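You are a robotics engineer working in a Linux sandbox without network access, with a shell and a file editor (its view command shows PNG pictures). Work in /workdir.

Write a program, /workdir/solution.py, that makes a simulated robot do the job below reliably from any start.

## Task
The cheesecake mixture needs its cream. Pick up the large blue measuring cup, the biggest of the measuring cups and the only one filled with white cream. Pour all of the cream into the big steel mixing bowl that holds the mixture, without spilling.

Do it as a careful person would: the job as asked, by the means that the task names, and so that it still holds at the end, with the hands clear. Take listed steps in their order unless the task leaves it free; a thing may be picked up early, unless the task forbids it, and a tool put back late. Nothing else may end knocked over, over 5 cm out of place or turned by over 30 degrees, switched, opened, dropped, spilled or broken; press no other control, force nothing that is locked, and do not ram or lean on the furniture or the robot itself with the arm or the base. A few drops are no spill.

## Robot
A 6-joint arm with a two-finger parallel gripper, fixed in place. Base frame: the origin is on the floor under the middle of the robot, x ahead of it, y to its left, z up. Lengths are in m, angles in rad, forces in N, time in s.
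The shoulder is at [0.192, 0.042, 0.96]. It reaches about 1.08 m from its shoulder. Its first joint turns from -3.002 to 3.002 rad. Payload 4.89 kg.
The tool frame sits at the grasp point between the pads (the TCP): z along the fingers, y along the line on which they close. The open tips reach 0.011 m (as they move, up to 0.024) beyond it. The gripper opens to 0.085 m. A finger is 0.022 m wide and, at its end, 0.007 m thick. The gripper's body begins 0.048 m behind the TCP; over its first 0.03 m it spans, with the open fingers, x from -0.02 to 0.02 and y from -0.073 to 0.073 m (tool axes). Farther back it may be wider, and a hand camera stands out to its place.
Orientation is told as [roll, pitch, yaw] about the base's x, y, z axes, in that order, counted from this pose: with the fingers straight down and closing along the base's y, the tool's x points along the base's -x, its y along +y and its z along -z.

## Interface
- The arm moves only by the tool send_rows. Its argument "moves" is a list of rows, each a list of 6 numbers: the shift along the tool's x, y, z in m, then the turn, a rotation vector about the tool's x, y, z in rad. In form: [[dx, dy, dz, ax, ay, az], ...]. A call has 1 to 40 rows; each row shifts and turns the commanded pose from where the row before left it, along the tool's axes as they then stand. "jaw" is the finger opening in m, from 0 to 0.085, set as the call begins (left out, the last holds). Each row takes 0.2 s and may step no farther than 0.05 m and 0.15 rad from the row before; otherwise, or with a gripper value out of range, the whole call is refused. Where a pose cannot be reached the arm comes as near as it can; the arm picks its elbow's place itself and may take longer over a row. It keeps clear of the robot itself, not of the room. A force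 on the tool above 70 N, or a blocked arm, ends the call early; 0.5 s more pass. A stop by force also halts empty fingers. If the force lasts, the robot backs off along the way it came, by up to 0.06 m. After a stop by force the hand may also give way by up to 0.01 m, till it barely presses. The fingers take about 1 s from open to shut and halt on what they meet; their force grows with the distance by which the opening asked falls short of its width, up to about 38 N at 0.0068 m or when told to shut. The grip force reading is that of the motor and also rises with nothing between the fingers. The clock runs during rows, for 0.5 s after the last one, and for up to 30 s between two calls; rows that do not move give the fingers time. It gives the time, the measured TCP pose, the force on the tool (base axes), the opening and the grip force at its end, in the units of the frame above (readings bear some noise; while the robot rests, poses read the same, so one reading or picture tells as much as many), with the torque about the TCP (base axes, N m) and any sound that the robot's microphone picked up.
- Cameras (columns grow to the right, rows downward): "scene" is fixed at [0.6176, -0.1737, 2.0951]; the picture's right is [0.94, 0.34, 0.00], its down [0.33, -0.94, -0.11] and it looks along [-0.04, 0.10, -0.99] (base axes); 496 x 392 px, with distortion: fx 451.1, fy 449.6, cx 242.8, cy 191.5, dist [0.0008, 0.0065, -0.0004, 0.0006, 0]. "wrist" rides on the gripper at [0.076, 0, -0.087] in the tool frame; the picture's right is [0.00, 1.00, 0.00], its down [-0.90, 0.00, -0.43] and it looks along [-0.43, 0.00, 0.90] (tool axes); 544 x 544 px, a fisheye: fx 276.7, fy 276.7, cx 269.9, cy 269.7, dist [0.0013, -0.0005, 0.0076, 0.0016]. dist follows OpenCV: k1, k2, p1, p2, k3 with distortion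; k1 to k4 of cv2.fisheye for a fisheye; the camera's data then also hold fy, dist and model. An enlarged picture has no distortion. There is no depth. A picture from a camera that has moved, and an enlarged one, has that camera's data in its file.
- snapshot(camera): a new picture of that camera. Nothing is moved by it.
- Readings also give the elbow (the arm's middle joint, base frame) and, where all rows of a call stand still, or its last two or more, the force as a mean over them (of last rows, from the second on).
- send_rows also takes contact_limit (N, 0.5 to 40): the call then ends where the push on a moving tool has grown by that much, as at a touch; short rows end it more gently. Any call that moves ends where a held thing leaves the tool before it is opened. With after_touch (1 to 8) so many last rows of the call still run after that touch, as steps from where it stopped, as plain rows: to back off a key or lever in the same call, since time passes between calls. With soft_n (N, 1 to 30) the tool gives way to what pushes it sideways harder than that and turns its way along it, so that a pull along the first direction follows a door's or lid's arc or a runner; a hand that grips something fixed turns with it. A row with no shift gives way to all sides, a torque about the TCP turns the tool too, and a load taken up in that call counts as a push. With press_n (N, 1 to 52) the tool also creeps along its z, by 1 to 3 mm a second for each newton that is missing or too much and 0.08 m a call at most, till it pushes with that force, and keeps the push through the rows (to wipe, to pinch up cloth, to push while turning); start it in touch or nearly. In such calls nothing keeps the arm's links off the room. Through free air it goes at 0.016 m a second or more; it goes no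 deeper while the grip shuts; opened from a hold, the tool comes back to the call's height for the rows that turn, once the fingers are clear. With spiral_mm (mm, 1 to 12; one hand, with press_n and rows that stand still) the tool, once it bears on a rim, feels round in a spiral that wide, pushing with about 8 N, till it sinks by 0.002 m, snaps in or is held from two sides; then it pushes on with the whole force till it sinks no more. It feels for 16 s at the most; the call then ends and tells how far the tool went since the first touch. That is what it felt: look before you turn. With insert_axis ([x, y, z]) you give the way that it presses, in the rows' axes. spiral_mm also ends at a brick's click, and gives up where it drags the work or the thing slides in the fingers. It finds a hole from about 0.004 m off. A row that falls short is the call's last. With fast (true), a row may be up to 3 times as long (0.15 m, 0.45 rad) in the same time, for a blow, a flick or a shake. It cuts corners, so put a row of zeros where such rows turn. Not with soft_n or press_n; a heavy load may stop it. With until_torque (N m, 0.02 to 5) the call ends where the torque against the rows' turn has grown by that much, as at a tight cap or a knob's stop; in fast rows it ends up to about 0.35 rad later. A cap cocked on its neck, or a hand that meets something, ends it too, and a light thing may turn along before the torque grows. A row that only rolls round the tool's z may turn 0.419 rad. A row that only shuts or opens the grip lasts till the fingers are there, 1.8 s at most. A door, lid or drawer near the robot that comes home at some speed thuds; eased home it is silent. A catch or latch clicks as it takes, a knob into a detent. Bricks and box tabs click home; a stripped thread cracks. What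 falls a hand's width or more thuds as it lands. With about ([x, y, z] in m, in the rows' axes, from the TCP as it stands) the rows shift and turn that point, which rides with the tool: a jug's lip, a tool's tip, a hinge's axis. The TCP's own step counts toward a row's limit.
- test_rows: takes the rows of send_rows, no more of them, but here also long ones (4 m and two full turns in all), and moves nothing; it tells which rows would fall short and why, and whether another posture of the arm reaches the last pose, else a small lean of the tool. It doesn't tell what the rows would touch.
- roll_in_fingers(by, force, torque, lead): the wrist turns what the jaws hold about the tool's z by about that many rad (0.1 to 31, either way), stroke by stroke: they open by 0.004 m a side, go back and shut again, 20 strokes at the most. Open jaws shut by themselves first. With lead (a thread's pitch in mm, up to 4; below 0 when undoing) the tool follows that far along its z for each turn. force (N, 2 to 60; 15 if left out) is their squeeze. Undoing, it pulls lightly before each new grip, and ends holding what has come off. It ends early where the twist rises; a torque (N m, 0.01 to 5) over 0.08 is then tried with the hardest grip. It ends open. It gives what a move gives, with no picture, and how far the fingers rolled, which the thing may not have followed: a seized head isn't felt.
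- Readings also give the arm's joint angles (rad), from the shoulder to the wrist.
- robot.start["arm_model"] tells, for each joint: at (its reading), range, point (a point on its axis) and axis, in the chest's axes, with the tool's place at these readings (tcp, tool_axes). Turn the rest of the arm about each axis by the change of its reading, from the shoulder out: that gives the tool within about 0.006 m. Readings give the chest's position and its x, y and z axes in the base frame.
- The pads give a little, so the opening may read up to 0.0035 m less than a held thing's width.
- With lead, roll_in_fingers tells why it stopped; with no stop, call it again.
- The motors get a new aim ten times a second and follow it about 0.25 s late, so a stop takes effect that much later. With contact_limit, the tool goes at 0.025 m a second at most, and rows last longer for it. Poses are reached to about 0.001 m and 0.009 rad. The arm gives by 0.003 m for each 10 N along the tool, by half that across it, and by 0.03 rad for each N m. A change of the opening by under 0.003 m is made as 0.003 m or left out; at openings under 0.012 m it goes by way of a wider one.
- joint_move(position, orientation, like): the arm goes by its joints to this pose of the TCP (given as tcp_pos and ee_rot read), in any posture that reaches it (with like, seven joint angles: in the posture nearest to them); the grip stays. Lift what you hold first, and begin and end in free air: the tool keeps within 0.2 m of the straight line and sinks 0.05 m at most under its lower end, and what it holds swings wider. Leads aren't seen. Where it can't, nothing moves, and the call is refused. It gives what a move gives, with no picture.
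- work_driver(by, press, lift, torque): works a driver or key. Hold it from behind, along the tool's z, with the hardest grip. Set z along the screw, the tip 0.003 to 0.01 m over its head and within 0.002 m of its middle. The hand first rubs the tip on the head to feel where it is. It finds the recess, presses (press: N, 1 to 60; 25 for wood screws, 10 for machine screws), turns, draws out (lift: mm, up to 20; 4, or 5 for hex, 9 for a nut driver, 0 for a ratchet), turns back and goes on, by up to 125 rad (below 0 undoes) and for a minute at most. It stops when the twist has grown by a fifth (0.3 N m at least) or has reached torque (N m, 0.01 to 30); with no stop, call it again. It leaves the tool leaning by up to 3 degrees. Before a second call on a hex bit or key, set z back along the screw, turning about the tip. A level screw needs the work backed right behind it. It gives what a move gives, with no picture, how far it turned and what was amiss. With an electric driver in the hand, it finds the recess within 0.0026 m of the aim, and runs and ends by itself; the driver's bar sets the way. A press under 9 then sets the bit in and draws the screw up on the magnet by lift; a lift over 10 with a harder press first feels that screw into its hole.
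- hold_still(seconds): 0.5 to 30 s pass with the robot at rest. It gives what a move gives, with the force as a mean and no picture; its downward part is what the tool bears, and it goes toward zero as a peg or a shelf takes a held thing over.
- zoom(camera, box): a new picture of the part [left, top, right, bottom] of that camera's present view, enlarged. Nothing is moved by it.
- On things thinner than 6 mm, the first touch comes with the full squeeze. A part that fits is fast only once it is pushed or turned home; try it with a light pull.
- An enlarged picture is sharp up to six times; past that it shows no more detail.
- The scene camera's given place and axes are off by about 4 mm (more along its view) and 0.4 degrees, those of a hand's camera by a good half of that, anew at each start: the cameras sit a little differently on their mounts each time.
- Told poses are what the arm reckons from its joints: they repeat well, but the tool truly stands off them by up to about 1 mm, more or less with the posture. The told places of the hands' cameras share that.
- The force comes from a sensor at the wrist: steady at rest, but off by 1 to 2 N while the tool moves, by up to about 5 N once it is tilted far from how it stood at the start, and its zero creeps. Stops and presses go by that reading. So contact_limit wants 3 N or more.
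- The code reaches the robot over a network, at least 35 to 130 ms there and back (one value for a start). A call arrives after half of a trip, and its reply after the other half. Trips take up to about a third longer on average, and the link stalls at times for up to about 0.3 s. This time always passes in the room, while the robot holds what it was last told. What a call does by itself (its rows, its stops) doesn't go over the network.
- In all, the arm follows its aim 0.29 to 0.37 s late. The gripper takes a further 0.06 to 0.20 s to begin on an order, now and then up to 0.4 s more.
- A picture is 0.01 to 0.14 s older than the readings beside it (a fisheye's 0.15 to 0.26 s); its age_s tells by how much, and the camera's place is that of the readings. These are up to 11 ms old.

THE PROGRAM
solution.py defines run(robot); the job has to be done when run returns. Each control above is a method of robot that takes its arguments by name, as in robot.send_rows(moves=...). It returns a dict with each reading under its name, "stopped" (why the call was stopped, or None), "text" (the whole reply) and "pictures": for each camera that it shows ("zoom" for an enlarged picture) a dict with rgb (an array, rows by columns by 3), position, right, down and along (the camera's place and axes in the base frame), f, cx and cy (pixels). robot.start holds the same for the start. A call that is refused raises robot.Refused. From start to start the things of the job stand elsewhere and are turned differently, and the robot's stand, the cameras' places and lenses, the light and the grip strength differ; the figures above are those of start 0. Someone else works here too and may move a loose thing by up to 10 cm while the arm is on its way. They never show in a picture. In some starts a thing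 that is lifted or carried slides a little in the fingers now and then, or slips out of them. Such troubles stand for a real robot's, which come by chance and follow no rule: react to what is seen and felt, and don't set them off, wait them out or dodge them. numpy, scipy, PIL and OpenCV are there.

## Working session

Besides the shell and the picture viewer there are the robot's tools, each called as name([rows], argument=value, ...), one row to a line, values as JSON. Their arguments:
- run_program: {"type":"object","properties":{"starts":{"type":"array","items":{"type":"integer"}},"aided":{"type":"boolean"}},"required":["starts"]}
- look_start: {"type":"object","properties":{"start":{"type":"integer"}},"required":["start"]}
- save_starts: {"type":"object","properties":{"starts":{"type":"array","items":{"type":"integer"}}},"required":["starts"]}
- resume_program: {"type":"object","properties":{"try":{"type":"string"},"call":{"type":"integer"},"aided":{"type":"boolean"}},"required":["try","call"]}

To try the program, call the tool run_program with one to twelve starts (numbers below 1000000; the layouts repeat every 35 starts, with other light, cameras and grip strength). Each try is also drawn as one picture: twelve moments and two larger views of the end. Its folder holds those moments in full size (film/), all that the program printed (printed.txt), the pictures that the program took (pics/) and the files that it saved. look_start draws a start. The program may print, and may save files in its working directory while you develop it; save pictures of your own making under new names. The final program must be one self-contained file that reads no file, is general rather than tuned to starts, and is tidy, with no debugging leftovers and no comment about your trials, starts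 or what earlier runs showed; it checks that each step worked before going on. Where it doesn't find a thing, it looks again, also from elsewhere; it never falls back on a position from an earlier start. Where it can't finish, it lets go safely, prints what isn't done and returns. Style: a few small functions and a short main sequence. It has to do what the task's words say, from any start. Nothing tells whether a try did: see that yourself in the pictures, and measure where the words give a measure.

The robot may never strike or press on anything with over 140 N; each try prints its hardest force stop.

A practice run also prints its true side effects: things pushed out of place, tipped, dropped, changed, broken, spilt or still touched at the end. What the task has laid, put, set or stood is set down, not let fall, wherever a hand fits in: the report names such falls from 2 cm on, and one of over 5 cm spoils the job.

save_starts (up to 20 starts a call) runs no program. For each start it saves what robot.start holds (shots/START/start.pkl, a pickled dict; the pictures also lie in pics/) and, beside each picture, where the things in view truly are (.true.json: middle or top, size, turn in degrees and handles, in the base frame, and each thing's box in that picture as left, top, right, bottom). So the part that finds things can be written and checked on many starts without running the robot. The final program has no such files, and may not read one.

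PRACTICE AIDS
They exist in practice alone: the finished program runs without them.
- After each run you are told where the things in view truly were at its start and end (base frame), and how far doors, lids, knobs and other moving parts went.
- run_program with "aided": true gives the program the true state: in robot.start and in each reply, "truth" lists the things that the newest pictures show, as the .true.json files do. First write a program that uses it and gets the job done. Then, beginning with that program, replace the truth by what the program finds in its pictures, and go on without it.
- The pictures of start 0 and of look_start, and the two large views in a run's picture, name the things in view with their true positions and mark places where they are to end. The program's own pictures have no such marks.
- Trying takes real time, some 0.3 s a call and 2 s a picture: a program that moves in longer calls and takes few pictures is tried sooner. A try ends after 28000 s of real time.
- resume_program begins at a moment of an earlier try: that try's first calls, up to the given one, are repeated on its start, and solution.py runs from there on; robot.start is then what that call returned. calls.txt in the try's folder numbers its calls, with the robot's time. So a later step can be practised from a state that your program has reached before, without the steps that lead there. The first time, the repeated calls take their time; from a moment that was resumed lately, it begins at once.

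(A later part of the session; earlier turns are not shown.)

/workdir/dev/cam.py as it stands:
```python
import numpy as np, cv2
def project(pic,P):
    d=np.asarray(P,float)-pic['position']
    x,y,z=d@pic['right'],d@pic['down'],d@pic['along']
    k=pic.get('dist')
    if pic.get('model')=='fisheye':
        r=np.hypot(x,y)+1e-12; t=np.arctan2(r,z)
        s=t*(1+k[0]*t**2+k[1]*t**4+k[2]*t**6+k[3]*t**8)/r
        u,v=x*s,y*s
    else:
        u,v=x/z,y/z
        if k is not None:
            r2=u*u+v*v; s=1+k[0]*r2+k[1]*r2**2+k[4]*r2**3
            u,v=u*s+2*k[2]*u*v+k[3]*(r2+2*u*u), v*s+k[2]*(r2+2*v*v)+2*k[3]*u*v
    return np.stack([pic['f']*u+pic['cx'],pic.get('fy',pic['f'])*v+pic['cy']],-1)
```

View /tmp/a.png

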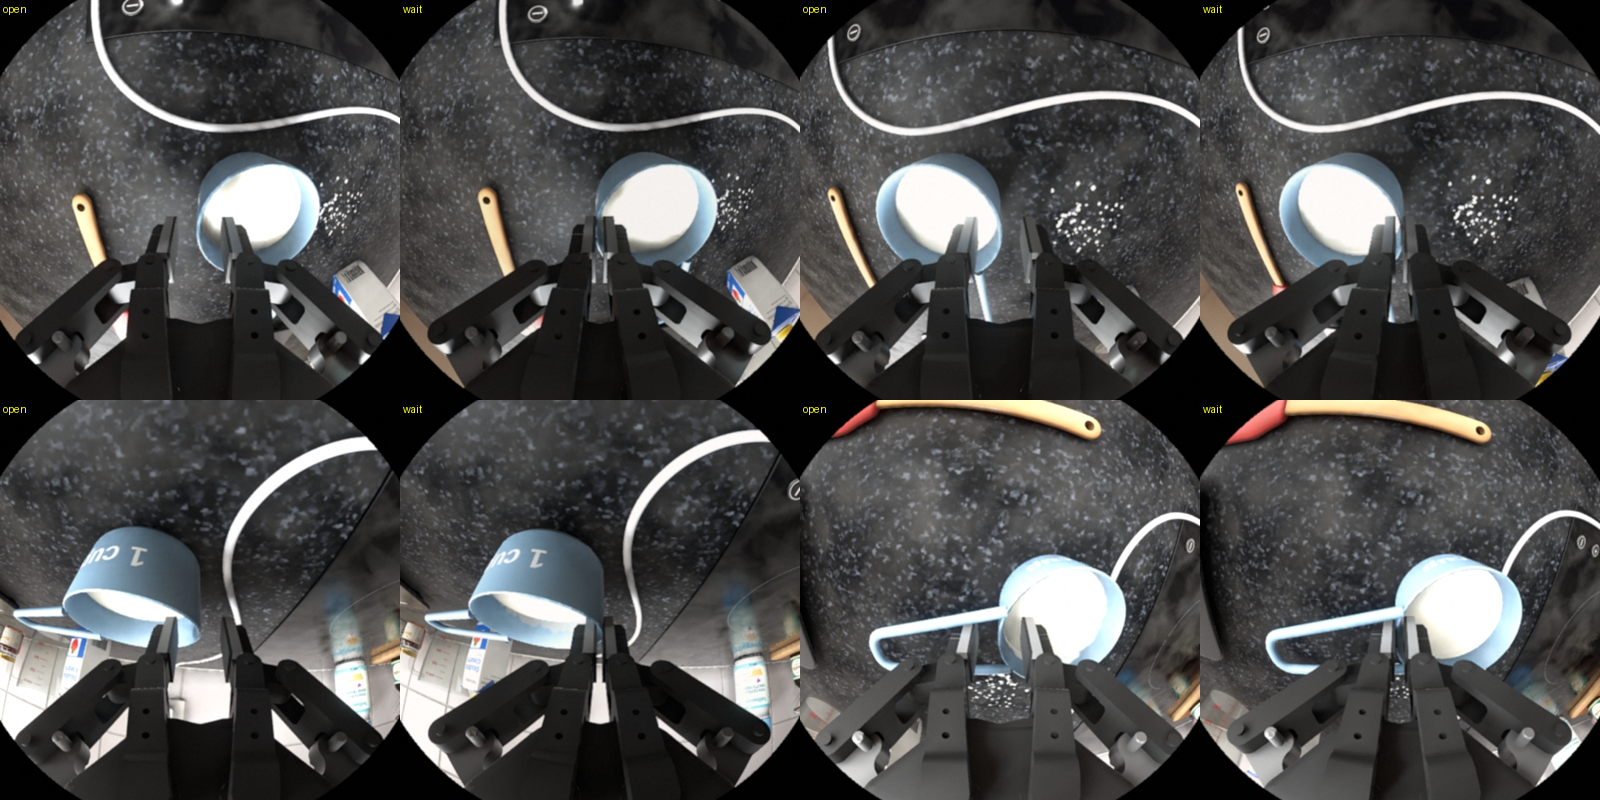

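```bash
cd /workdir; cat > dev/data.py <<'EOF'
import pickle,json,glob,numpy as np
from PIL import Image
def start(i):
    s=pickle.load(open(f'/workdir/shots/{i}/start.pkl','rb')); t={}
    for f in glob.glob(f'/workdir/shots/{i}/pics/*.true.json'):
        for th in json.load(open(f))['things']: t[th['name']]=th
    cup=t['measuring cup']; y=np.radians(cup['yaw'])
    c=np.array(cup['centre'])-0.0445*np.array([np.cos(y),np.sin(y),0]); c[2]=0.953
    return s,c,y,np.array([*t['steel mixing bowl']['centre'][:2],1.042])
def load(png):
    p={k:(np.array(v) if isinstance(v,list) else v) for k,v in json.load(open(png[:-4]+'.json')).items()}
    p['rgb']=np.array(Image.open(png).convert('RGB')); return p
EOF
cat > dev/m2.py <<'EOF'
import sys; sys.path.insert(0,'dev')
from cam import *; from data import *
a,b=np.meshgrid(np.arange(-0.2,0.2,0.002),np.arange(-0.2,0.4,0.002))
ims=[]
for i in [0,4,9,13,16,20,25,29,31,33,6,19]:
    s,c,y,B=start(i); p=s['pictures']['scene']
    uv=project(p,B+np.stack([a,b,0*a],-1)).astype(np.float32)
    im=cv2.remap(p['rgb'],uv[...,0],uv[...,1],cv2.INTER_CUBIC)
    for t in np.linspace(0,6.28,40): im[int(100+71.25*np.sin(t)),int(100+71.25*np.cos(t))]=(0,255,0)
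    ims.append(im)
Image.fromarray(np.vstack([np.hstack(ims[:6]),np.hstack(ims[6:])])).save('/tmp/a.png')
for i in range(0,35,3):
    s,c,y,B=start(i); p=s['pictures']['scene']; t=np.linspace(0,6.28,90)
    def ring(r):
        uv=project(p,B+r*np.stack([np.cos(t),np.sin(t),0*t],-1)).astype(np.float32)
        return np.median(cv2.remap(p['rgb'],uv[None,:,0],uv[None,:,1],cv2.INTER_LINEAR)[0],0)
    uv=project(p,c-[0,0,0.02]).astype(int)
    print(i,ring(0.04),ring(0.11),ring(0.17),p['rgb'][uv[1],uv[0]], s['pictures']['wrist']['f'],s['pictures']['wrist']['rgb'].shape,s['pictures']['wrist']['model'],p['model'],p['f'])
EOF
python3 dev/m2.py
```

```text
0 [153.5 153.  131.5] [123.5 122.  103. ] [61.5 48.  51. ] [240 253 255] 276.7 (544, 544, 3) fisheye radial 451.1
3 [175. 174. 148.] [150.  145.  113.5] [49.5 51.  43. ] [237 246 252] 276.7 (544, 544, 3) fisheye radial 488.7
6 [164.  156.5 131. ] [144.5 137.  111. ] [47. 47. 43.] [254 254 255] 276.7 (544, 544, 3) fisheye radial 503.0
9 [165.5 142.5 117. ] [137.  117.   88.5] [45.5 39.  32. ] [245 230 221] 276.7 (544, 544, 3) fisheye radial 452.7
12 [117.  118.5 108. ] [105.5 102.   85. ] [37.  40.  37.5] [248 251 252] 276.7 (544, 544, 3) fisheye radial 534.0
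15 [128.5 118.5 102.5] [131.  120.   95.5] [35. 34. 32.] [249 251 253] 276.7 (544, 544, 3) fisheye radial 534.0
18 [167.5 159.  136. ] [148.5 136.5 104.5] [60.5 55.  39. ] [251 251 251] 276.7 (544, 544, 3) fisheye radial 423.7
21 [158.5 146.5 124.5] [119.5 109.5  86.5] [54.  45.5 38.5] [255 255 255] 276.7 (544, 544, 3) fisheye radial 534.0
24 [150. 137. 110.] [150.  131.5 101.5] [39.5 37.  32. ] [255 255 254] 276.7 (544, 544, 3) fisheye radial 534.0
27 [141.  130.5 106.5] [128.5 119.   91.5] [42. 39. 37.] [242 240 239] 276.7 (544, 544, 3) fisheye radial 534.0
30 [160.5 149.5 129. ] [124.  113.   93.5] [42. 41. 32.] [231 226 217] 276.7 (544, 544, 3) fisheye radial 441.7
33 [152.  143.5 128. ] [119. 109.  97.] [50.5 48.5 45. ] [234 234 240] 276.7 (544, 544, 3) fisheye radial 362.9
```

View /tmp/a.png

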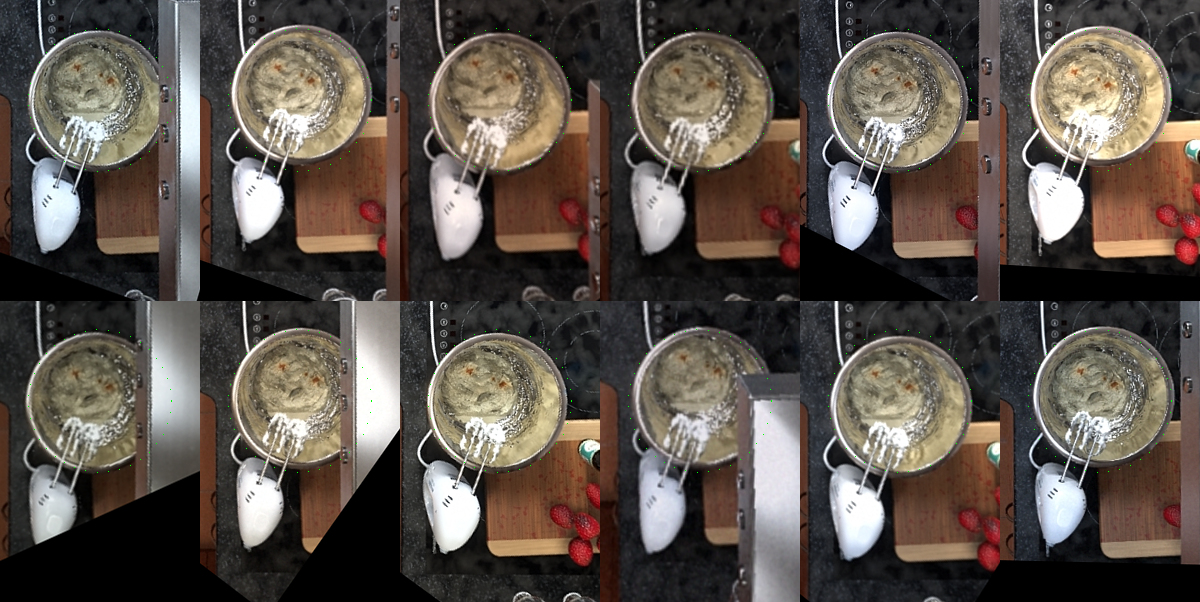

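```bash
cd /workdir; cat > dev/p1_head.py <<'EOF'
"""Pour the cream from the blue measuring cup into the steel mixing bowl.

The cup is wider than the jaws and its loop handle tapers, so it is pinched by its wall,
above the cream.  Poses are 4x4 matrices in the base frame.  A cup's frame sits in the
middle of its rim, with x along the handle and z up.
"""
import itertools
from types import SimpleNamespace

import cv2
import numpy as np
from numpy.linalg import inv, norm
from scipy import ndimage, optimize
from scipy.spatial.transform import Rotation

X, Y, Z = np.eye(3)
DOWN = np.diag([-1.0, 1.0, -1.0, 1.0])
WORKTOP = 0.90
CUP_RADIUS, CUP_HEIGHT, CUP_FLARE, ROD_RADIUS = 0.045, 0.053, np.radians(4.5), 0.0035
CUP_PROFILE = [(0.045, 0.0), (0.0412, -0.046), (0.037, -0.053)]
HANDLE_HALF = [(0.042, 0.0222), (0.118, 0.0148), (0.126, 0.0115), (0.1295, 0.005)]
BOWL_RADIUS, BOWL_HEIGHT = 0.1425, 0.142
CARTON_HEIGHT, MIXER_HEIGHT = 0.135, 0.21
FINGERTIP = 0.024


class Unfinished(Exception):
    """A step could not be done."""


# ---------------------------------------------------------------- geometry

def shift(vector):
    vector = np.asarray(vector, float)
    pose = np.tile(np.eye(4), vector.shape[:-1] + (1, 1))
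    pose[..., :3, 3] = vector
    return pose


def turn(axis, angle=1.0):
    vector = np.multiply.outer(angle, axis)
    pose = shift(0 * vector)
    matrices = Rotation.from_rotvec(vector.reshape(-1, 3)).as_matrix()
    pose[..., :3, :3] = matrices.reshape(vector.shape + (3,))
    return pose


def apply(pose, points):
    return points @ np.swapaxes(pose[..., :3, :3], -1, -2) + pose[..., None, :3, 3]


def step_between(a, b):
    """Shift and rotation vector that lead from pose a to pose b, in the axes of a."""
    step = inv(a) @ b
    return np.r_[step[:3, 3], Rotation.from_matrix(step[:3, :3]).as_rotvec()]


def bearing(vector):
    return np.arctan2(vector[..., 1], vector[..., 0])


def wrap(angle):
    return (angle + np.pi) % (2 * np.pi) - np.pi


def circle(radius, z=0.0, count=72):
    angle = np.linspace(0, 2 * np.pi, count, endpoint=False)
    return np.c_[radius * np.cos(angle), radius * np.sin(angle), np.full(count, z)]


def handle_line(count=60):
    """Evenly spaced points on the centre line of the handle's loop."""
    corners = np.array(HANDLE_HALF + [(x, -y) for x, y in HANDLE_HALF[::-1]])
    along = np.r_[0, np.cumsum(norm(np.diff(corners, axis=0), axis=1))]
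    at = np.linspace(0, along[-1], count)
    x, y = (np.interp(at, along, column) for column in corners.T)
    return np.c_[x, y, np.full(count, -0.0015)]


EOF
cat > dev/p2_vision.py <<'EOF'
# ---------------------------------------------------------------- seeing

def project(picture, points):
    offset = points - picture["position"]
    x, y, z = (offset @ picture[axis] for axis in ("right", "down", "along"))
    k = picture.get("dist", np.zeros(5))
    if picture.get("model") == "fisheye":
        r = np.hypot(x, y) + 1e-12
        angle = np.arctan2(r, z)
        scale = angle * np.polyval([*k[::-1], 1], angle ** 2) / r
        u, v = x * scale, y * scale
    else:
        x, y = x / np.maximum(z, 1e-3), y / np.maximum(z, 1e-3)
        r2 = np.minimum(x * x + y * y, 2.0)
        scale = np.polyval([k[4], k[1], k[0], 1], r2)
        u = x * scale + 2 * k[2] * x * y + k[3] * (r2 + 2 * x * x)
        v = y * scale + 2 * k[3] * x * y + k[2] * (r2 + 2 * y * y)
    fy = picture.get("fy", picture["f"])
    return np.stack([picture["f"] * u + picture["cx"], fy * v + picture["cy"]], -1)


def colours(picture, pixels):
    """Red, green and blue at a 2-D array of pixels, freed of the camera's colour cast."""
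    if "balanced" not in picture:
        rgb = picture["rgb"].astype(np.float32)
        level = rgb.mean(2)
        grey = (level > 30) & (level < 220) & (np.ptp(rgb, axis=2) < 0.35 * level)
        cast = np.median(rgb[grey] / level[grey, None], axis=0)
        picture["balanced"] = np.where(level[..., None] > 248, rgb, rgb / cast)
    pixels = np.clip(pixels, -10, 5000).astype(np.float32)
    return cv2.split(cv2.remap(picture["balanced"], pixels, None, cv2.INTER_LINEAR))


def plan_grid(centre, half, z, step):
    """Points of a level square, by y and x."""
    ticks = np.arange(-half, half, step)
    x, y = np.meshgrid(centre[0] + ticks, centre[1] + ticks)
    return np.stack([x, y, np.full_like(x, z)], -1)


def ramp(values, low, high):
    return np.clip((values - low) / (high - low), 0, 1)


def ring_mean(image, inner, outer, step):
    ticks = np.arange(-int(outer / step), int(outer / step) + 1) * step
    radius = np.hypot(*np.meshgrid(ticks, ticks))
    ring = ((radius >= inner) & (radius <= outer)).astype(np.float32)
    return cv2.filter2D(image.astype(np.float32), -1, ring / ring.sum(), borderType=0)


def find_bowl(pictures, near, half, step=0.003):
    """Middle of the bowl's rim: a circle of its size around the yellowish mixture."""
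    grid = plan_grid(near, half, WORKTOP + BOWL_HEIGHT, step)
    views = [colours(picture, project(picture, grid)) for picture in pictures]
    slopes = [np.gradient(ndimage.gaussian_filter(g, 1.0)) for _, g, _ in views]
    rim = np.zeros(grid.shape[:2])
    for cos, sin, _ in circle(1.0):
        edge = np.max([ramp(-gx * cos - gy * sin - 2 * abs(gx * sin - gy * cos), 1, 12)
                       for gy, gx in slopes], axis=0)
        rim += ndimage.shift(edge, -BOWL_RADIUS / step * np.array([sin, cos]), order=0) / 72
    mixture = np.any([(g > 70) & (g > 1.07 * b) & (r < 1.14 * g) for r, g, b in views], axis=0)
    score = rim * ramp(ring_mean(mixture, 0, 0.125, step), 0.1, 0.3)
    return grid.reshape(-1, 3)[score.argmax()] if note('bowl',score.max()) > 0.3 else None


def find_cup(picture, near, half, step=0.0025):
    """Rough pose of the standing cup: a light disc from which a blue loop sticks out."""
    grid = plan_grid(near, half, WORKTOP + CUP_HEIGHT, step)
    light = ramp(colours(picture, project(picture, grid))[2], 70, 130)
    disc = ring_mean(light, 0, 0.044, step) - ring_mean(light, 0.05, 0.068, step)
    peaks = (disc == ndimage.maximum_filter(disc, 21)) & (disc > 0.45)
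    line = handle_line(30)
    across = np.cross(np.gradient(line, axis=0), Z)
    across *= 0.009 / norm(across, axis=1, keepdims=True)
    best, found = 0.4, None
    for centre in grid[peaks]:
        places = shift(plan_grid(centre, 0.0175, centre[2], step).reshape(-1, 1, 3))
        poses = (places @ turn(Z, np.radians(np.arange(0, 360, 3)))).reshape(-1, 4, 4)
        (r, _, b), (_, _, left), (_, _, right) = (
            colours(picture, project(picture, apply(poses, line + side * across)))
            for side in (0, 1, -1))
        ridge = ramp(b - np.maximum(left, right), 10, 70).mean(1)
        inside, outside = (
            colours(picture, project(picture, apply(poses, circle(radius, count=16))))[2]
            for radius in (0.042, 0.048))
        score = ridge * (0.8 + 0.2 * ramp(inside - outside, 0, 120).mean(1))
        i = score.argmax()
        note('cand',(round(float(score[i]),2),float(np.median((b - r)[i]))))
        if score[i] > best and np.median((b - r)[i]) > 5:
            best, found = score[i], poses[i]
    return found


def blobs(mask, grid, least, most):
    """The points of each patch of a plan view whose area is within the bounds."""
    labels, _ = ndimage.label(mask)
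    area = np.bincount(labels.ravel()) * (grid[0, 1, 0] - grid[0, 0, 0]) ** 2
    return [grid[labels == i] for i in range(1, len(area)) if least < area[i] < most]


def find_cartons(picture, near):
    """Balls (x, y, z, radius) that enclose what stands near under a yellow cap."""
    grid = plan_grid(near, 0.4, WORKTOP + CARTON_HEIGHT, 0.0025)
    r, g, b = colours(picture, project(picture, grid))
    yellow = (g > 110) & (g > 0.76 * r) & (g - b > 50)
    by_blue = ndimage.maximum_filter((b > 70) & (b > 1.35 * g), 9)
    labels, _ = ndimage.label(yellow)
    caps = blobs(np.isin(labels, labels[yellow & by_blue]), grid, 0.5e-4, 16e-4)
    return [[*(cap.mean(0) - drop * Z), 0.045] for cap in caps for drop in (0.035, 0.07, 0.105)]


def find_mixer(picture, bowl):
    """Balls that enclose the white hand mixer by the bowl and its beaters over the rim."""
    grid = plan_grid(bowl, 0.42, bowl[2], 0.004)
    r, g, b = colours(picture, project(picture, grid))
    white = (r > 110) & (b > 0.9 * r) & (norm(grid - bowl, axis=2) > BOWL_RADIUS + 0.015)
    balls = []
    for body in blobs(ndimage.binary_opening(white, iterations=5), grid, 0.005, 0.02):
        way = body.mean(0) - bowl
        if norm(way) < 0.32:
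            way /= norm(way)
            top = (MIXER_HEIGHT - BOWL_HEIGHT - 0.06) * Z
            balls += [[*(bowl + far * way + top), 0.07] for far in (0.2, 0.245, 0.29)]
            balls += [[*(bowl + far * way + (0.25 * far - 0.04) * Z), 0.055]
                      for far in (0.08, 0.11, 0.14)]
    return balls


EOF
cat > dev/t1.py <<'EOF'
import sys,time; sys.path.insert(0,'dev')
from data import *
N=[]
def note(k,v): N.append(v); return v
exec(open('dev/p1_head.py').read()+open('dev/p2_vision.py').read())
np.set_printoptions(precision=3,suppress=True,linewidth=200)
for i in range(35):
    s,c,y,B=start(i); p=s['pictures']['scene']; N.clear(); t=time.time()
    b=find_bowl([p],[0.75,0],0.8); cup=find_cup(p,[0.75,0],0.8)
    ca=find_cartons(p,c); m=find_mixer(p,b)
    print(i,(b-B)[:2],round(N[0],2),None if cup is None else ((cup[:3,3]-c)[:2],round(np.degrees(wrap(bearing(cup[:3,0])-y)))),[(a,round(b)) for a,b in sorted(N[1:])[::-1][:2]],[np.array(x[:2])-B[:2] for x in ca[::3]],[round(np.degrees(bearing(np.array(x[:2])-b[:2]))) for x in m[::6]],round(time.time()-t,1))
EOF
python3 dev/t1.py | sed 's/array//g'
```

```text
0 [-0.002  0.   ] 0.59 (([-0.004,  0.004]), -1) [(0.91, 17), (0.39, 0)] [([ 0.195, -0.541])] [113] 2.1
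1 [ 0.006 -0.005] 0.74 (([ 0.003, -0.004]), 1) [(0.94, 29), (0.42, -10)] [([ 0.209, -0.555])] [114] 1.8
2 [ 0.002 -0.011] 0.65 (([ 0.002, -0.013]), -1) [(0.97, 16), (0.38, -1)] [([ 0.207, -0.564])] [115] 1.9
3 [-0.001 -0.003] 0.58 (([-0.   ,  0.001]), -1) [(0.93, 27), (0.3, 2)] [([ 0.201, -0.554])] [114] 1.3
4 [ 0.003 -0.011] 0.73 (([-0.  , -0.01]), 1) [(0.64, 50), (0.4, -13)] [([ 0.208, -0.56 ])] [114] 1.8
5 [0.    0.001] 0.77 (([-0.001, -0.001]), 0) [(0.96, 37), (0.38, 6)] [([ 0.203, -0.554])] [114] 1.8
6 [0.    0.008] 0.72 (([-0.   ,  0.014]), 1) [(0.91, 38), (0.36, 2)] [([ 0.203, -0.541])] [113] 1.5
7 [ 0.006 -0.009] 0.73 (([ 0.005, -0.007]), 1) [(0.97, 48), (0.42, -3)] [([ 0.209, -0.56 ])] [114] 2.1
8 [ 0.003 -0.011] 0.77 (([ 0.002, -0.01 ]), -1) [(0.86, 20), (0.35, -18)] [([ 0.208, -0.564])] [114] 1.7
9 [-0.003  0.003] 0.71 (([-0.004,  0.007]), 0) [(0.9, 53), (0.16, 6)] [([ 0.202, -0.548])] [113] 1.0
10 [ 0.    -0.011] 0.78 (([-0.004, -0.01 ]), 0) [(0.93, 30), (0.5, -8)] [([ 0.203, -0.565])] [112] 1.4
11 [-0.001 -0.007] 0.7 (([-0.004, -0.007]), 1) [(0.81, 45), (0.36, -11)] [([ 0.203, -0.56 ])] [0, 114] 1.4
12 [ 0.001 -0.007] 0.7 (([ 0.002, -0.002]), -1) [(0.72, 43), (0.35, -8)] [([ 0.206, -0.555])] [113] 1.9
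13 [0.003 0.001] 0.71 (([0.003, 0.005]), 1) [(0.92, 44), (0.32, 0)] [([ 0.209, -0.548])] [113] 2.1
14 [0.001 0.009] 0.77 (([0.002, 0.015]), 2) [(0.93, 32), (0.4, -3)] [([ 0.206, -0.537])] [113] 1.6
15 [-0.01   0.001] 0.72 (([-0.011,  0.006]), 0) [(0.86, 47), (0.32, -13)] [([ 0.193, -0.546]), ([ 0.224, -0.003])] [1, 108] 1.7
16 [-0.005  0.003] 0.75 (([-0.003,  0.007]), 0) [(0.89, 43), (0.39, -10)] [([ 0.201, -0.547])] [113] 1.3
17 [ 0.003 -0.006] 0.6 (([-0.003, -0.008]), -2) [(0.85, 27), (0.18, 1)] [([ 0.204, -0.559])] [114] 1.3
18 [-0.002 -0.003] 0.59 (([-0.006, -0.001]), 0) [(0.96, 42), (0.18, 4)] [([ 0.198, -0.556])] [113] 2.3
19 [ 0.009 -0.009] 0.76 (([ 0.008, -0.012]), -1) [(0.92, 29), (0.45, -9)] [([ 0.211, -0.565])] [113] 2.0
20 [ 0.002 -0.009] 0.71 (([ 0.001, -0.007]), -1) [(0.62, 21), (0.35, -8)] [([ 0.206, -0.558])] [114] 1.8
21 [ 0.003 -0.012] 0.7 (([ 0.  , -0.01]), 0) [(0.91, 53), (0.4, -8)] [([ 0.205, -0.565])] [113] 1.4
22 [0.009 0.004] 0.76 (([0.008, 0.003]), 0) [(0.97, 53), (0.4, 8)] [([ 0.213, -0.549])] [114] 1.8
23 [-0.005  0.003] 0.75 (([0.   , 0.004]), -1) [(0.93, 35), (0.42, -10)] [([ 0.203, -0.547])] [113] 2.0
24 [-0.007 -0.005] 0.69 (([-0.011, -0.004]), 0) [(0.87, 45), (0.35, 0)] [([ 0.194, -0.555])] [113] 1.6
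25 [-0.009  0.004] 0.51 (([-0.013,  0.008]), 1) [(0.88, 41), (0.41, -1)] [([ 0.194, -0.543])] [114] 2.6
26 [ 0.    -0.005] 0.75 (([0.003, 0.   ]), 0) [(0.91, 38), (0.33, -13)] [([ 0.207, -0.553])] [114] 1.4
27 [-0.006  0.   ] 0.72 (([-0.007,  0.003]), 0) [(0.94, 38), (0.35, -2)] [([ 0.197, -0.55 ])] [113] 1.3
28 [ 0.    -0.007] 0.72 (([ 0.   , -0.011]), -1) [(0.88, 41), (0.37, -11)] [([ 0.205, -0.561])] [114] 1.9
29 [ 0.006 -0.005] 0.54 (([ 0.003, -0.007]), 2) [(0.93, 54), (0.28, 3)] [([ 0.207, -0.558])] [113] 1.5
30 [ 0.011 -0.003] 0.68 (([0.012, 0.001]), 2) [(0.92, 45), (0.34, 27)] [([ 0.216, -0.553])] [113] 1.8
31 [-0.007  0.005] 0.71 (([-0.003,  0.008]), 2) [(0.84, 15), (0.36, -13)] [([ 0.199, -0.543])] [114] 1.6
32 [-0.006 -0.006] 0.74 (([-0.006, -0.004]), 0) [(0.92, 32), (0.36, -10)] [([ 0.196, -0.559])] [112] 1.4
33 [ 0.003 -0.01 ] 0.61 (([-0.  , -0.01]), -1) [(0.92, 39), (0.34, -11)] [([ 0.207, -0.564])] [111] 2.6
34 [-0.005 -0.006] 0.57 (([-0.002, -0.002]), 0) [(0.92, 44), (0.26, 3)] [([ 0.204, -0.556])] [114] 1.8
```

```bash
cd /workdir; python3 - <<'EOF'
s=open('dev/p2_vision.py').read()
s=s.replace("best, found = 0.4, None","best, found = 0.5, None")
s=s.replace("        note('cand',(round(float(score[i]),2),float(np.median((b - r)[i]))))\n","").replace("note('bowl',score.max())","score.max()")
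s=s.replace('''def blobs(''','''def outline(picture, cup):
    """Points on the cup's silhouette in a picture, and their outward normals."""
    body = apply(cup, np.vstack([circle(*ring) for ring in CUP_PROFILE]))
    pixels = project(picture, body).astype(np.float32)
    corners = cv2.convexHull(pixels, returnPoints=False).ravel()
    hull = resample(body[np.r_[corners, corners[0]]], 90)
    rods = apply(cup, handle_line())
    out, across = (np.cross(np.gradient(line, axis=0), line - picture["position"])
                   for line in (hull, rods))
    out *= np.sign(np.sum(out * (hull - hull.mean(0)))) / norm(out, axis=1, keepdims=True)
    across /= norm(across, axis=1, keepdims=True)
    clear = np.array([cv2.pointPolygonTest(pixels[corners], pixel.tolist(), True) < -4
                      for pixel in project(picture, rods)])
    rods, across = rods[clear], across[clear]
    return (np.vstack([hull, rods + ROD_RADIUS * across, rods - ROD_RADIUS * across]),
            np.vstack([out, across, -across]))


def edge_offsets(picture, points, normals, reach):
    """How far out along each normal the cup's colour ends, and how plain that edge is."""
    ticks = np.arange(-reach - 0.002, reach + 0.002, 0.0002)
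    r, _, b = colours(picture, project(picture, points[:, None] + normals[:, None] * ticks[:, None]))
    cuplike = np.clip(b + 1.5 * (b - r), 60, 240)
    fall = -ndimage.gaussian_filter1d(cuplike, 3, axis=1, order=1) * (abs(ticks) < reach)
    best = (fall * (1 - 0.4 * abs(ticks) / reach)).argmax(1)
    return ticks[best], ramp(fall[np.arange(len(best)), best], 2, 6)


def fit_cup(picture, cup, standing=True):
    """Refine a pose against the picture's edges; also gives the share of edges that agree."""
    stiffness = np.diag([0.02, 0.02, 0.02, *[1e6 if standing else 1e-4] * 2, 1e-4, 2.0])
    for reach in np.geomspace(0.012, 0.002, 14):
        points, normals = outline(picture, cup)
        offsets, plain = edge_offsets(picture, points, normals, reach)
        slopes = np.c_[normals, np.cross(points - cup[:3, 3], normals), np.ones(len(points))]
        change = np.zeros(7)
        for _ in range(4):
            misfit = offsets - slopes @ change
            weighted = slopes.T * plain / (1 + (3 * misfit / reach) ** 2) ** 2
            change = np.linalg.solve(weighted @ slopes + stiffness, weighted @ offsets)
        cup = shift(cup[:3, 3] + change[:3]) @ turn(change[3:6]) @ shift(-cup[:3, 3]) @ cup
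    return cup, np.mean(plain * (abs(misfit) < 0.0008))


def blobs(''')
i=s.index("def find_mixer")
s=s[:i]+'''def find_mixer(picture, bowl):
    """Balls that enclose the white hand mixer by the bowl and its beaters over the rim."""
    grid = plan_grid(bowl, 0.42, bowl[2], 0.004)
    r, g, b = colours(picture, project(picture, grid))
    white = (r > 110) & (b > 0.9 * r) & (norm(grid - bowl, axis=2) > BOWL_RADIUS + 0.015)
    bodies = blobs(ndimage.binary_opening(white, iterations=5), grid, 0.005, 0.02)
    ways = [body.mean(0) - bowl for body in sorted(bodies, key=len)]
    ways = [way / norm(way) for way in ways if norm(way) < 0.3]
    return [[*(bowl + far * way + height * Z), radius]
            for way in ways[-1:] for far, height, radius in MIXER_BALLS]


'''
open('dev/p2_vision.py','w').write(s)
s=open('dev/p1_head.py').read()
i=s.index("def handle_line")
s=s[:i]+'''def resample(line, count):
    along = np.r_[0, np.cumsum(norm(np.diff(line, axis=0), axis=1))]
    at = np.linspace(0, along[-1], count)
    return np.stack([np.interp(at, along, column) for column in line.T], -1)


def handle_line(count=40):
    """Evenly spaced points on the centre line of the handle's loop."""
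    half = np.array([(x, y, -0.0015) for x, y in HANDLE_HALF])
    return resample(np.vstack([half, half[::-1] * [1, -1, 1]]), count)


def eased(count):
    """Fractions up to 1 that start and end at rest."""
    return 0.5 - 0.5 * np.cos(np.linspace(0, np.pi, int(count) + 1)[1:])


'''
s=s.replace("CARTON_HEIGHT, MIXER_HEIGHT = 0.135, 0.21\n","""CARTON_HEIGHT = 0.135
MIXER_BALLS = [(0.08, -0.02, 0.055), (0.11, -0.012, 0.055), (0.14, -0.005, 0.055),
               (0.2, 0.008, 0.07), (0.245, 0.008, 0.07), (0.29, 0.008, 0.07)]
HAND_BALLS = np.array([
    (0, 0, 0, 0.022), (0, 0.03, -0.045, 0.026), (0, -0.03, -0.045, 0.026),
    (0, 0.048, -0.08, 0.024), (0, -0.048, -0.08, 0.024), (0, 0, -0.11, 0.043),
    (0, 0, -0.16, 0.046), (0, 0, -0.21, 0.046), (0, 0, -0.26, 0.055), (0.085, 0, -0.105, 0.045)])
""").replace("from scipy import ndimage, optimize","from scipy import ndimage")
open('dev/p1_head.py','w').write(s)
EOF
cat > dev/p3_arm.py <<'EOF'
# ---------------------------------------------------------------- the arm

class Arm:
    """Kinematics in the posture the arm starts in, and moves along lists of poses."""

    def __init__(self, robot):
        self.robot, self.state = robot, robot.start
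        model = robot.start["arm_model"]
        point, axis = np.array(model["point"]), np.array(model["axis"])
        self.base = point[0] + robot.start["chest position"]
        self.upper = norm(np.cross(point[3] - point[1], axis[1]))
        self.fore = norm(np.cross(point[4] - point[3], axis[1]))
        self.side = (point[5] - point[0]) @ axis[1]
        self.wrist = abs((point[6] - point[5]) @ axis[5])
        self.hand = (model["tcp"] - point[5]) @ axis[6]
        self.limits = np.delete(model["range"], 2, axis=0).T

    @property
    def tool(self):
        rotation = Rotation.from_euler("xyz", self.state["ee_rot"]).as_rotvec()
        return shift(self.state["tcp_pos"]) @ turn(rotation) @ DOWN

    def joints_for(self, tool):
        """Joint angles for tool poses; the elbow comes out straight where they are too far."""
        fingers = tool[..., :3, 2]
        centre = tool[..., :3, 3] - self.hand * fingers - self.base
        out = np.sqrt(np.maximum(np.sum(centre[..., :2] ** 2, -1) - self.side ** 2, 0))
        pan = bearing(centre) - np.arctan2(self.side, out)
        fingers = (turn(Z, -pan) @ tool)[..., :3, 2]
        pitch = np.arctan2(-fingers[..., 0], -fingers[..., 2])
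        sweep = np.arccos(np.clip(fingers[..., 1], -1, 1))
        out, up = out - self.wrist * np.cos(pitch), centre[..., 2] + self.wrist * np.sin(pitch)
        bend = (out ** 2 + up ** 2 - self.upper ** 2 - self.fore ** 2) / (2 * self.upper * self.fore)
        elbow = np.arccos(np.clip(bend, -1, 1))
        lift = np.arctan2(out, up) - np.angle(self.upper + self.fore * np.exp(1j * elbow))
        flange = turn(Z, pan) @ turn(Y, pitch) @ turn(X, np.pi / 2 - sweep) @ DOWN
        roll = bearing((inv(flange) @ tool)[..., :3, 0])
        return np.stack([pan, lift, elbow, lift + elbow - pitch, sweep, roll], -1)

    def frames_at(self, joints):
        """Frames of the elbow, of the forearm's end and of the tool."""
        pan, lift, elbow, nod, sweep, roll = np.moveaxis(joints, -1, 0)
        middle = shift(self.base) @ turn(Z, pan) @ turn(Y, lift) @ shift(self.upper * Z)
        end = middle @ turn(Y, elbow) @ shift(self.fore * Z) @ turn(Y, -nod)
        flange = end @ shift([self.wrist, self.side, 0]) @ turn(X, np.pi / 2 - sweep)
        return middle, end, flange @ DOWN @ turn(Z, roll) @ shift(self.hand * Z)

    def shape_at(self, tool):
        """Centres and radii of balls that enclose the hand, the forearm and the wrist."""
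        middle, end, _ = self.frames_at(self.joints_for(tool))
        forearm = np.linspace(middle[..., :3, 3], end[..., :3, 3], 7, axis=-2)
        parts = [apply(tool, HAND_BALLS[:, :3]), forearm, apply(end, self.side * Y[None])]
        return np.concatenate(parts, -2), np.r_[HAND_BALLS[:, 3], 0.07, [0.045] * 5, 0.05, 0.05]

    def slack(self, tool):
        """Room (rad) that poses leave to joint stops, singular postures and the arm itself."""
        joints = self.joints_for(tool)
        stops = np.minimum(joints - self.limits[0], self.limits[1] - joints).min(-1)
        singular = np.minimum(joints[..., 2] - 0.2, 1.2 - abs(joints[..., 4] - np.pi / 2))
        centres, radii = self.shape_at(tool)
        n = len(HAND_BALLS)
        gaps = norm(centres[..., :n, None, :] - centres[..., None, n:-1, :], axis=-1)
        own = (gaps - radii[:n, None] - radii[n:-1]).min((-1, -2))
        return np.minimum(np.minimum(stops, singular), 15 * (own - 0.005))

    def look(self, camera):
        return self.robot.snapshot(camera=camera)["pictures"][camera]

    def follow(self, poses, rest=1, **options):
        """Go through the poses, a row each; tells whether nothing stopped the arm."""
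        rows = [step_between(a, b).tolist() for a, b in zip([self.tool, *poses], poses)]
        rows += [[0.0] * 6] * rest
        for first in range(0, len(rows), 40):
            self.state = self.robot.send_rows(moves=rows[first:first + 40], **options)
            log('move', {k: self.state.get(k) for k in ("time", "tcp_pos", "mean force", "grip_width", "gripper_force", "stopped")}, step_between(self.tool, poses[-1]) if len(poses) else '', [l for l in self.state['text'].split('\n') if 'sound' in l or 'heard' in l])
            if self.state["stopped"]:
                return False
        return not len(poses) or is_near(self.tool, poses[-1], 0.006, 0.05)

    def line_to(self, goal, pace=0.025, **options):
        start = self.tool
        step = step_between(start, goal)
        part = eased(4 + max(norm(step[:3]) / pace, norm(step[3:]) / 0.08))
        return self.follow(start @ shift(np.outer(part, step[:3])) @ turn(step[3:], part), **options)

    def swing_to(self, goal, **options):
        """Go by evenly turning joints, which keeps them off their stops."""
        start, end = self.joints_for(np.array([self.tool, goal]))
        for count in itertools.count(6, 2):
            poses = self.frames_at(start + np.outer(eased(count), end - start))[2]
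            if all(is_near(a, b, 0.045, 0.14) for a, b in zip(poses, poses[1:])):
                return self.follow(poses, **options)


EOF
cat >> dev/p1_head.py <<'EOF'
def is_near(a, b, distance, angle):
    step = step_between(a, b)
    return norm(step[:3]) < distance and norm(step[3:]) < angle


EOF
cat > dev/p4_plan.py <<'EOF'
# ---------------------------------------------------------------- planning

PINCH_DEPTH = 0.016
TILTS = np.radians(np.arange(0, 116, 11.5))


def headroom(centres, radii, obstacles, margin):
    """How far a set of balls may sink before it nears the worktop or an obstacle."""
    apart = sum((centres[..., None, i] - obstacles[:, i]) ** 2 for i in (0, 1))
    reach = (radii[:, None] + obstacles[:, 3] + margin) ** 2 - apart
    floor = np.where(reach > 0, obstacles[:, 2] + np.sqrt(abs(reach)), 0).max(-1)
    return (centres[..., 2] - np.maximum(floor, WORKTOP + radii + margin)).min(-1)


def cup_shape(cup):
    points = np.vstack([circle(*ring, count=16) for ring in CUP_PROFILE[::2]] + [handle_line(12)])
    return apply(cup, points), np.full(len(points), 0.005)


def obstacles_in(room):
    rim = np.c_[circle(BOWL_RADIUS - 0.005, -0.01, 48) + room.bowl, np.full(48, 0.012)]
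    return np.array([*rim, *room.mixer, *room.cartons])


def pinch_at(around, lean, flip):
    """Tool pose, in the cup's frame, that has the wall between the fingertips."""
    wall = turn(Z, around) @ shift((CUP_RADIUS - 0.001) * X) @ turn(Y, CUP_FLARE)
    held = 0.3 * PINCH_DEPTH
    beyond = (PINCH_DEPTH - held - 0.008 * abs(np.sin(lean))) / np.cos(lean)
    return (wall @ shift(-held * Z) @ turn(X, lean) @ turn(Z, flip) @ DOWN
            @ shift((beyond - FINGERTIP) * Z))


def raised(arm, cup):
    """The cup's pose at carrying height, drawn in where the arm would be stretched."""
    out = (cup[:3, 3] - arm.base) * [1, 1, 0]
    return shift(0.18 * Z - out * max(0, 0.5 - 0.42 / norm(out))) @ cup


def carry_path(start, end, way_round):
    """Upright cup poses from start to end, turning by about way_round."""
    move = end[:3, 3] - start[:3, 3]
    angle = way_round + wrap(bearing(end[:3, 0]) - bearing(start[:3, 0]) - way_round)
    part = eased(8 + max(norm(move) / 0.024, abs(angle) / 0.085))
    return shift(np.outer(part, move)) @ start @ turn(Z, part * angle)


def pour_path(arm, room, grip, lip, heading, tilts=TILTS):
    """Cup poses that tip it over the rim point at angle lip, as low as the room allows."""
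    away = room.bowl - room.mixer[0][:3] if room.mixer else np.zeros(3)
    aim = room.bowl + 0.45 * away * [1, 1, 0]
    spout = shift(aim) @ turn(Z, heading) @ shift(-0.015 * X)
    from_lip = shift(-CUP_RADIUS * X) @ turn(Z, -lip)
    cups, obstacles = spout @ turn(Y, TILTS) @ from_lip, obstacles_in(room)
    rise = np.maximum(0, -np.minimum(headroom(*cup_shape(cups), obstacles, 0.018),
                                     headroom(*arm.shape_at(cups @ grip), obstacles, 0.02)))
    rise = ndimage.uniform_filter1d(ndimage.maximum_filter1d(rise, 3), 3)
    return shift(np.outer(np.interp(tilts, TILTS, rise), Z)) @ spout @ turn(Y, tilts) @ from_lip


def strain(slack):
    return np.where(slack < 0.06, np.inf, 3 * np.maximum(0, 0.45 - slack))


def rank_pinches(arm, room, cup):
    """The pinches that the arm can make, each with its cost, the best first."""
    choices = np.radians(list(itertools.product(range(70, 291, 10), range(-50, 51, 10), (-90, 90))))
    grips = np.array([pinch_at(*choice) for choice in choices])
    tools = np.array([cup, shift(0.04 * Z) @ cup, raised(arm, cup)])[:, None] @ grips
    centres, radii = arm.shape_at(tools[0])
    cost = strain(arm.slack(tools).min(0)) + 2.5 * choices[:, 1] ** 2
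    for margin, penalty in ((0.035, 0.3), (0.02, 1), (0.008, np.inf)):
        cost[headroom(centres, radii, obstacles_in(room), margin) < 0] += penalty
    camera = apply(grips, HAND_BALLS[-1:, :3])
    cost[norm(camera - handle_line(), axis=2).min(1) < HAND_BALLS[-1, 3] + 0.02] = np.inf
    return [(cost[i], choices[i, 0], grips[i]) for i in cost.argsort() if np.isfinite(cost[i])]


def best_pour(arm, room, start, around, grip):
    """The easiest, lowest way to carry a cup from start and tip it away from the fingers."""
    best = SimpleNamespace(cost=np.inf)
    for aside, heading in np.radians(list(itertools.product((0, -30, 30), range(0, 360, 20)))):
        lip = wrap(around + np.pi + aside)
        if abs(lip) < np.radians(75):
            continue
        cups = pour_path(arm, room, grip, lip, heading)
        angle = wrap(heading - lip - bearing(start[:3, 0]))
        fall = apply(cups[3:], apply(turn(Z, lip), CUP_RADIUS * X))[..., 2].mean() - room.bowl[2]
        cost = 25 * fall + 0.3 * abs(angle) + 0.4 * abs(aside)
        if cost < best.cost:
            tools = np.concatenate([[start], carry_path(start, cups[0], angle), cups]) @ grip
            cost += strain(arm.slack(tools).min())
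            if cost < best.cost and abs(np.diff(arm.joints_for(tools), axis=0)).max() < 0.6:
                best = SimpleNamespace(cost=cost, grip=grip, lip=lip, heading=heading, angle=angle, fall=fall, aside=aside)
    return best


def plan_job(arm, room, cup):
    best = SimpleNamespace(cost=np.inf)
    for tried, (cost, around, grip) in enumerate(rank_pinches(arm, room, cup)):
        if cost + 0.03 * tried > best.cost:
            break
        plan = best_pour(arm, room, raised(arm, cup), around, grip)
        plan.cost += cost
        best = min(best, plan, key=lambda option: option.cost)
    if np.isinf(best.cost):
        raise Unfinished("there is no safe way to take the cup and pour from it")
    return best


EOF
cat > dev/t2.py <<'EOF'
import sys,time; sys.path.insert(0,'dev')
from data import *
from types import SimpleNamespace as NS
def log(*a): pass
exec(''.join(open(f'dev/{f}.py').read() for f in ['p1_head','p2_vision','p3_arm','p4_plan']))
np.set_printoptions(precision=2,suppress=True,linewidth=200)
D=lambda a: round(float(np.degrees(a)))
for i in (map(int,sys.argv[1:]) if len(sys.argv)>1 else range(35)):
    s,c,y,B=start(i); p=s['pictures']['scene']; t=time.time()
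    arm=Arm(NS(start=s))
    assert abs(arm.joints_for(arm.tool)-np.delete(s['joint angles'],2)).max()<0.01
    assert is_near(arm.frames_at(arm.joints_for(arm.tool))[2],arm.tool,1e-6,1e-6)
    room=NS(bowl=B,mixer=find_mixer(p,B),cartons=find_cartons(p,c))
    cup=shift(c)@turn(Z,y)
    try: P=plan_job(arm,room,cup)
    except Unfinished: print(i,'NONE',len(rank_pinches(arm,room,cup))); continue
    tool=cup@P.grip; cups=pour_path(arm,room,P.grip,P.lip,P.heading)
    print(i,'r %.2f'%norm((c-arm.base)[:2]),'cost %.2f'%P.cost,'az',D(bearing(tool[:3,3]-c)),'lean',D(np.arcsin(tool[2,0])),'head',D(P.heading),'turn',D(P.angle),'aside',D(P.aside),'fall %.3f'%P.fall,arm.joints_for(tool)[2:],arm.joints_for(cups[-1]@P.grip)[2:],D(bearing(np.array(room.mixer[0][:3])-B)),'%.1fs'%(time.time()-t))
EOF
python3 dev/t2.py
```

```text
0 r 0.79 cost 2.39 az 86 lean -10 head 220 turn -13 aside -30 fall 0.037 [ 1.26  2.08  1.59 -0.34] [1.55 4.45 0.95 1.48] 114 1.3s
1 r 0.95 cost 1.98 az 96 lean -30 head 240 turn -26 aside 0 fall 0.037 [ 0.9   2.34  1.48 -0.32] [1.58 4.33 0.94 1.99] 113 1.1s
2 r 0.75 cost 1.99 az 43 lean -10 head 220 turn 30 aside -30 fall 0.052 [1.17 1.95 1.72 0.51] [1.69 4.39 1.02 1.43] 115 1.4s
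3 r 0.80 cost 1.49 az 77 lean -10 head 220 turn -34 aside 0 fall 0.014 [ 1.18  2.04  1.61 -0.21] [1.72 4.51 0.83 1.98] 114 0.7s
4 r 0.91 cost 1.86 az 85 lean -30 head 240 turn -15 aside 0 fall 0.035 [ 1.02  2.4   1.63 -0.05] [1.58 4.33 0.94 1.99] 114 1.0s
5 r 0.83 cost 2.66 az 71 lean -20 head 220 turn 6 aside -30 fall 0.074 [1.17 2.23 1.69 0.11] [1.5  4.26 1.27 1.39] 114 1.6s
6 r 0.86 cost 2.28 az 129 lean -10 head 220 turn -56 aside -30 fall 0.037 [ 1.04  1.91  1.42 -1.3 ] [1.53 4.48 0.88 1.54] 112 1.7s
7 r 0.92 cost 2.37 az 146 lean -30 head 240 turn -76 aside 0 fall 0.040 [ 0.93  1.94  1.06 -1.42] [1.58 4.35 0.85 2.04] 113 1.0s
8 r 0.79 cost 2.12 az 168 lean -20 head 220 turn -121 aside 0 fall 0.022 [ 1.28  1.88  1.21 -1.8 ] [1.8  4.43 1.16 1.85] 114 1.8s
9 r 0.86 cost 2.22 az 119 lean -20 head 240 turn -52 aside 0 fall 0.038 [ 1.17  2.12  1.31 -1.03] [1.42 4.41 0.66 2.16] 113 1.4s
10 r 0.84 cost 1.90 az 58 lean -30 head 240 turn 12 aside 0 fall 0.037 [1.18 2.4  1.83 0.32] [1.58 4.33 0.94 1.99] 113 1.4s
11 r 0.88 cost 1.52 az 112 lean -20 head 220 turn -65 aside 0 fall 0.015 [ 1.11  2.2   1.44 -0.59] [1.92 4.48 1.26 1.81] 115 0.9s
12 r 0.87 cost 1.43 az 96 lean -20 head 220 turn -49 aside 0 fall 0.014 [ 1.09  2.22  1.55 -0.28] [1.92 4.49 1.26 1.81] 114 0.7s
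13 r 0.88 cost 2.26 az 147 lean -30 head 240 turn -77 aside 0 fall 0.038 [ 1.17  2.13  1.09 -1.27] [1.59 4.33 0.94 1.99] 112 1.9s
14 r 0.90 cost 1.97 az 80 lean -30 head 240 turn -10 aside 0 fall 0.037 [ 1.15  2.46  1.55 -0.19] [1.58 4.35 0.85 2.04] 112 1.4s
15 r 0.91 cost 1.92 az 138 lean -20 head 220 turn -91 aside 0 fall 0.016 [ 0.92  2.    1.3  -1.09] [1.8  4.43 1.16 1.85] 115 1.4s
16 r 0.88 cost 2.34 az 95 lean -30 head 260 turn -5 aside 0 fall 0.052 [ 1.17  2.47  1.65 -0.03] [1.57 4.31 0.93 2.  ] 114 1.1s
17 r 0.83 cost 1.29 az 77 lean -20 head 220 turn -30 aside 0 fall 0.016 [ 1.22  2.27  1.63 -0.08] [1.82 4.46 1.06 1.89] 113 1.2s
18 r 0.84 cost 2.50 az 95 lean -20 head 240 turn 2 aside -30 fall 0.057 [ 1.27  2.29  1.49 -0.44] [1.19 4.45 0.82 1.77] 114 1.0s
19 r 0.82 cost 2.03 az 73 lean -20 head 240 turn -6 aside 0 fall 0.040 [ 1.24  2.27  1.64 -0.04] [1.43 4.41 0.66 2.16] 112 0.7s
20 r 0.94 cost 1.45 az 101 lean -20 head 220 turn -54 aside 0 fall 0.015 [ 0.77  2.05  1.47 -0.51] [1.81 4.46 1.06 1.89] 115 0.6s
21 r 0.94 cost 2.03 az 97 lean -30 head 240 turn -27 aside 0 fall 0.036 [ 1.02  2.38  1.41 -0.44] [1.58 4.35 0.85 2.04] 113 1.3s
22 r 0.83 cost 2.16 az -81 lean 30 head 140 turn 31 aside 0 fall 0.052 [1.18 2.22 1.13 2.34] [1.54 4.1  1.86 1.29] 111 2.3s
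23 r 0.88 cost 2.50 az 94 lean -20 head 240 turn 3 aside -30 fall 0.056 [ 1.08  2.21  1.53 -0.35] [1.19 4.45 0.82 1.77] 114 1.3s
24 r 0.91 cost 1.68 az 87 lean -20 head 220 turn -40 aside 0 fall 0.016 [ 0.88  2.12  1.6  -0.15] [1.8  4.43 1.16 1.85] 116 1.0s
25 r 1.00 cost 2.03 az 89 lean -40 head 240 turn -16 aside 0 fall 0.027 [ 0.72  2.49  1.58 -0.11] [1.8  4.32 1.24 1.9 ] -14 0.7s
26 r 0.82 cost 2.33 az 173 lean -30 head 240 turn -103 aside 0 fall 0.035 [ 1.15  1.75  1.05 -1.91] [1.58 4.33 0.94 1.99] 114 2.6s
27 r 0.87 cost 2.11 az 118 lean -30 head 240 turn -48 aside 0 fall 0.035 [ 1.31  2.41  1.24 -0.79] [1.57 4.35 0.86 2.04] 115 1.8s
28 r 1.00 cost 2.45 az 112 lean -30 head 240 turn -42 aside 0 fall 0.039 [ 0.66  2.16  1.31 -0.62] [1.55 4.37 0.77 2.09] 114 1.0s
29 r 1.00 cost 2.35 az 92 lean -40 head 240 turn -19 aside 0 fall 0.039 [ 0.77  2.51  1.56 -0.14] [1.67 4.28 1.16 1.93] 110 0.8s
30 r 0.85 cost 1.22 az 75 lean -20 head 220 turn -28 aside 0 fall 0.012 [ 1.2   2.26  1.55 -0.27] [1.82 4.47 1.06 1.9 ] 110 0.6s
31 r 0.86 cost 1.46 az 100 lean -20 head 220 turn -53 aside 0 fall 0.016 [ 1.19  2.24  1.46 -0.53] [1.81 4.47 0.97 1.94] 116 1.2s
32 r 0.86 cost 2.25 az 134 lean -20 head 240 turn -67 aside 0 fall 0.036 [ 1.16  2.06  1.27 -1.22] [1.42 4.41 0.66 2.16] 115 1.7s
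33 r 0.87 cost 2.30 az 81 lean -20 head 220 turn -4 aside -30 fall 0.065 [ 1.13  2.23  1.5  -0.43] [1.54 4.33 1.11 1.5 ] 111 1.3s
34 r 0.94 cost 2.35 az -99 lean -40 head 140 turn 46 aside 0 fall 0.029 [ 0.83  2.3   1.04 -0.65] [ 1.52  4.17  1.53 -1.79] 116 1.7s
```

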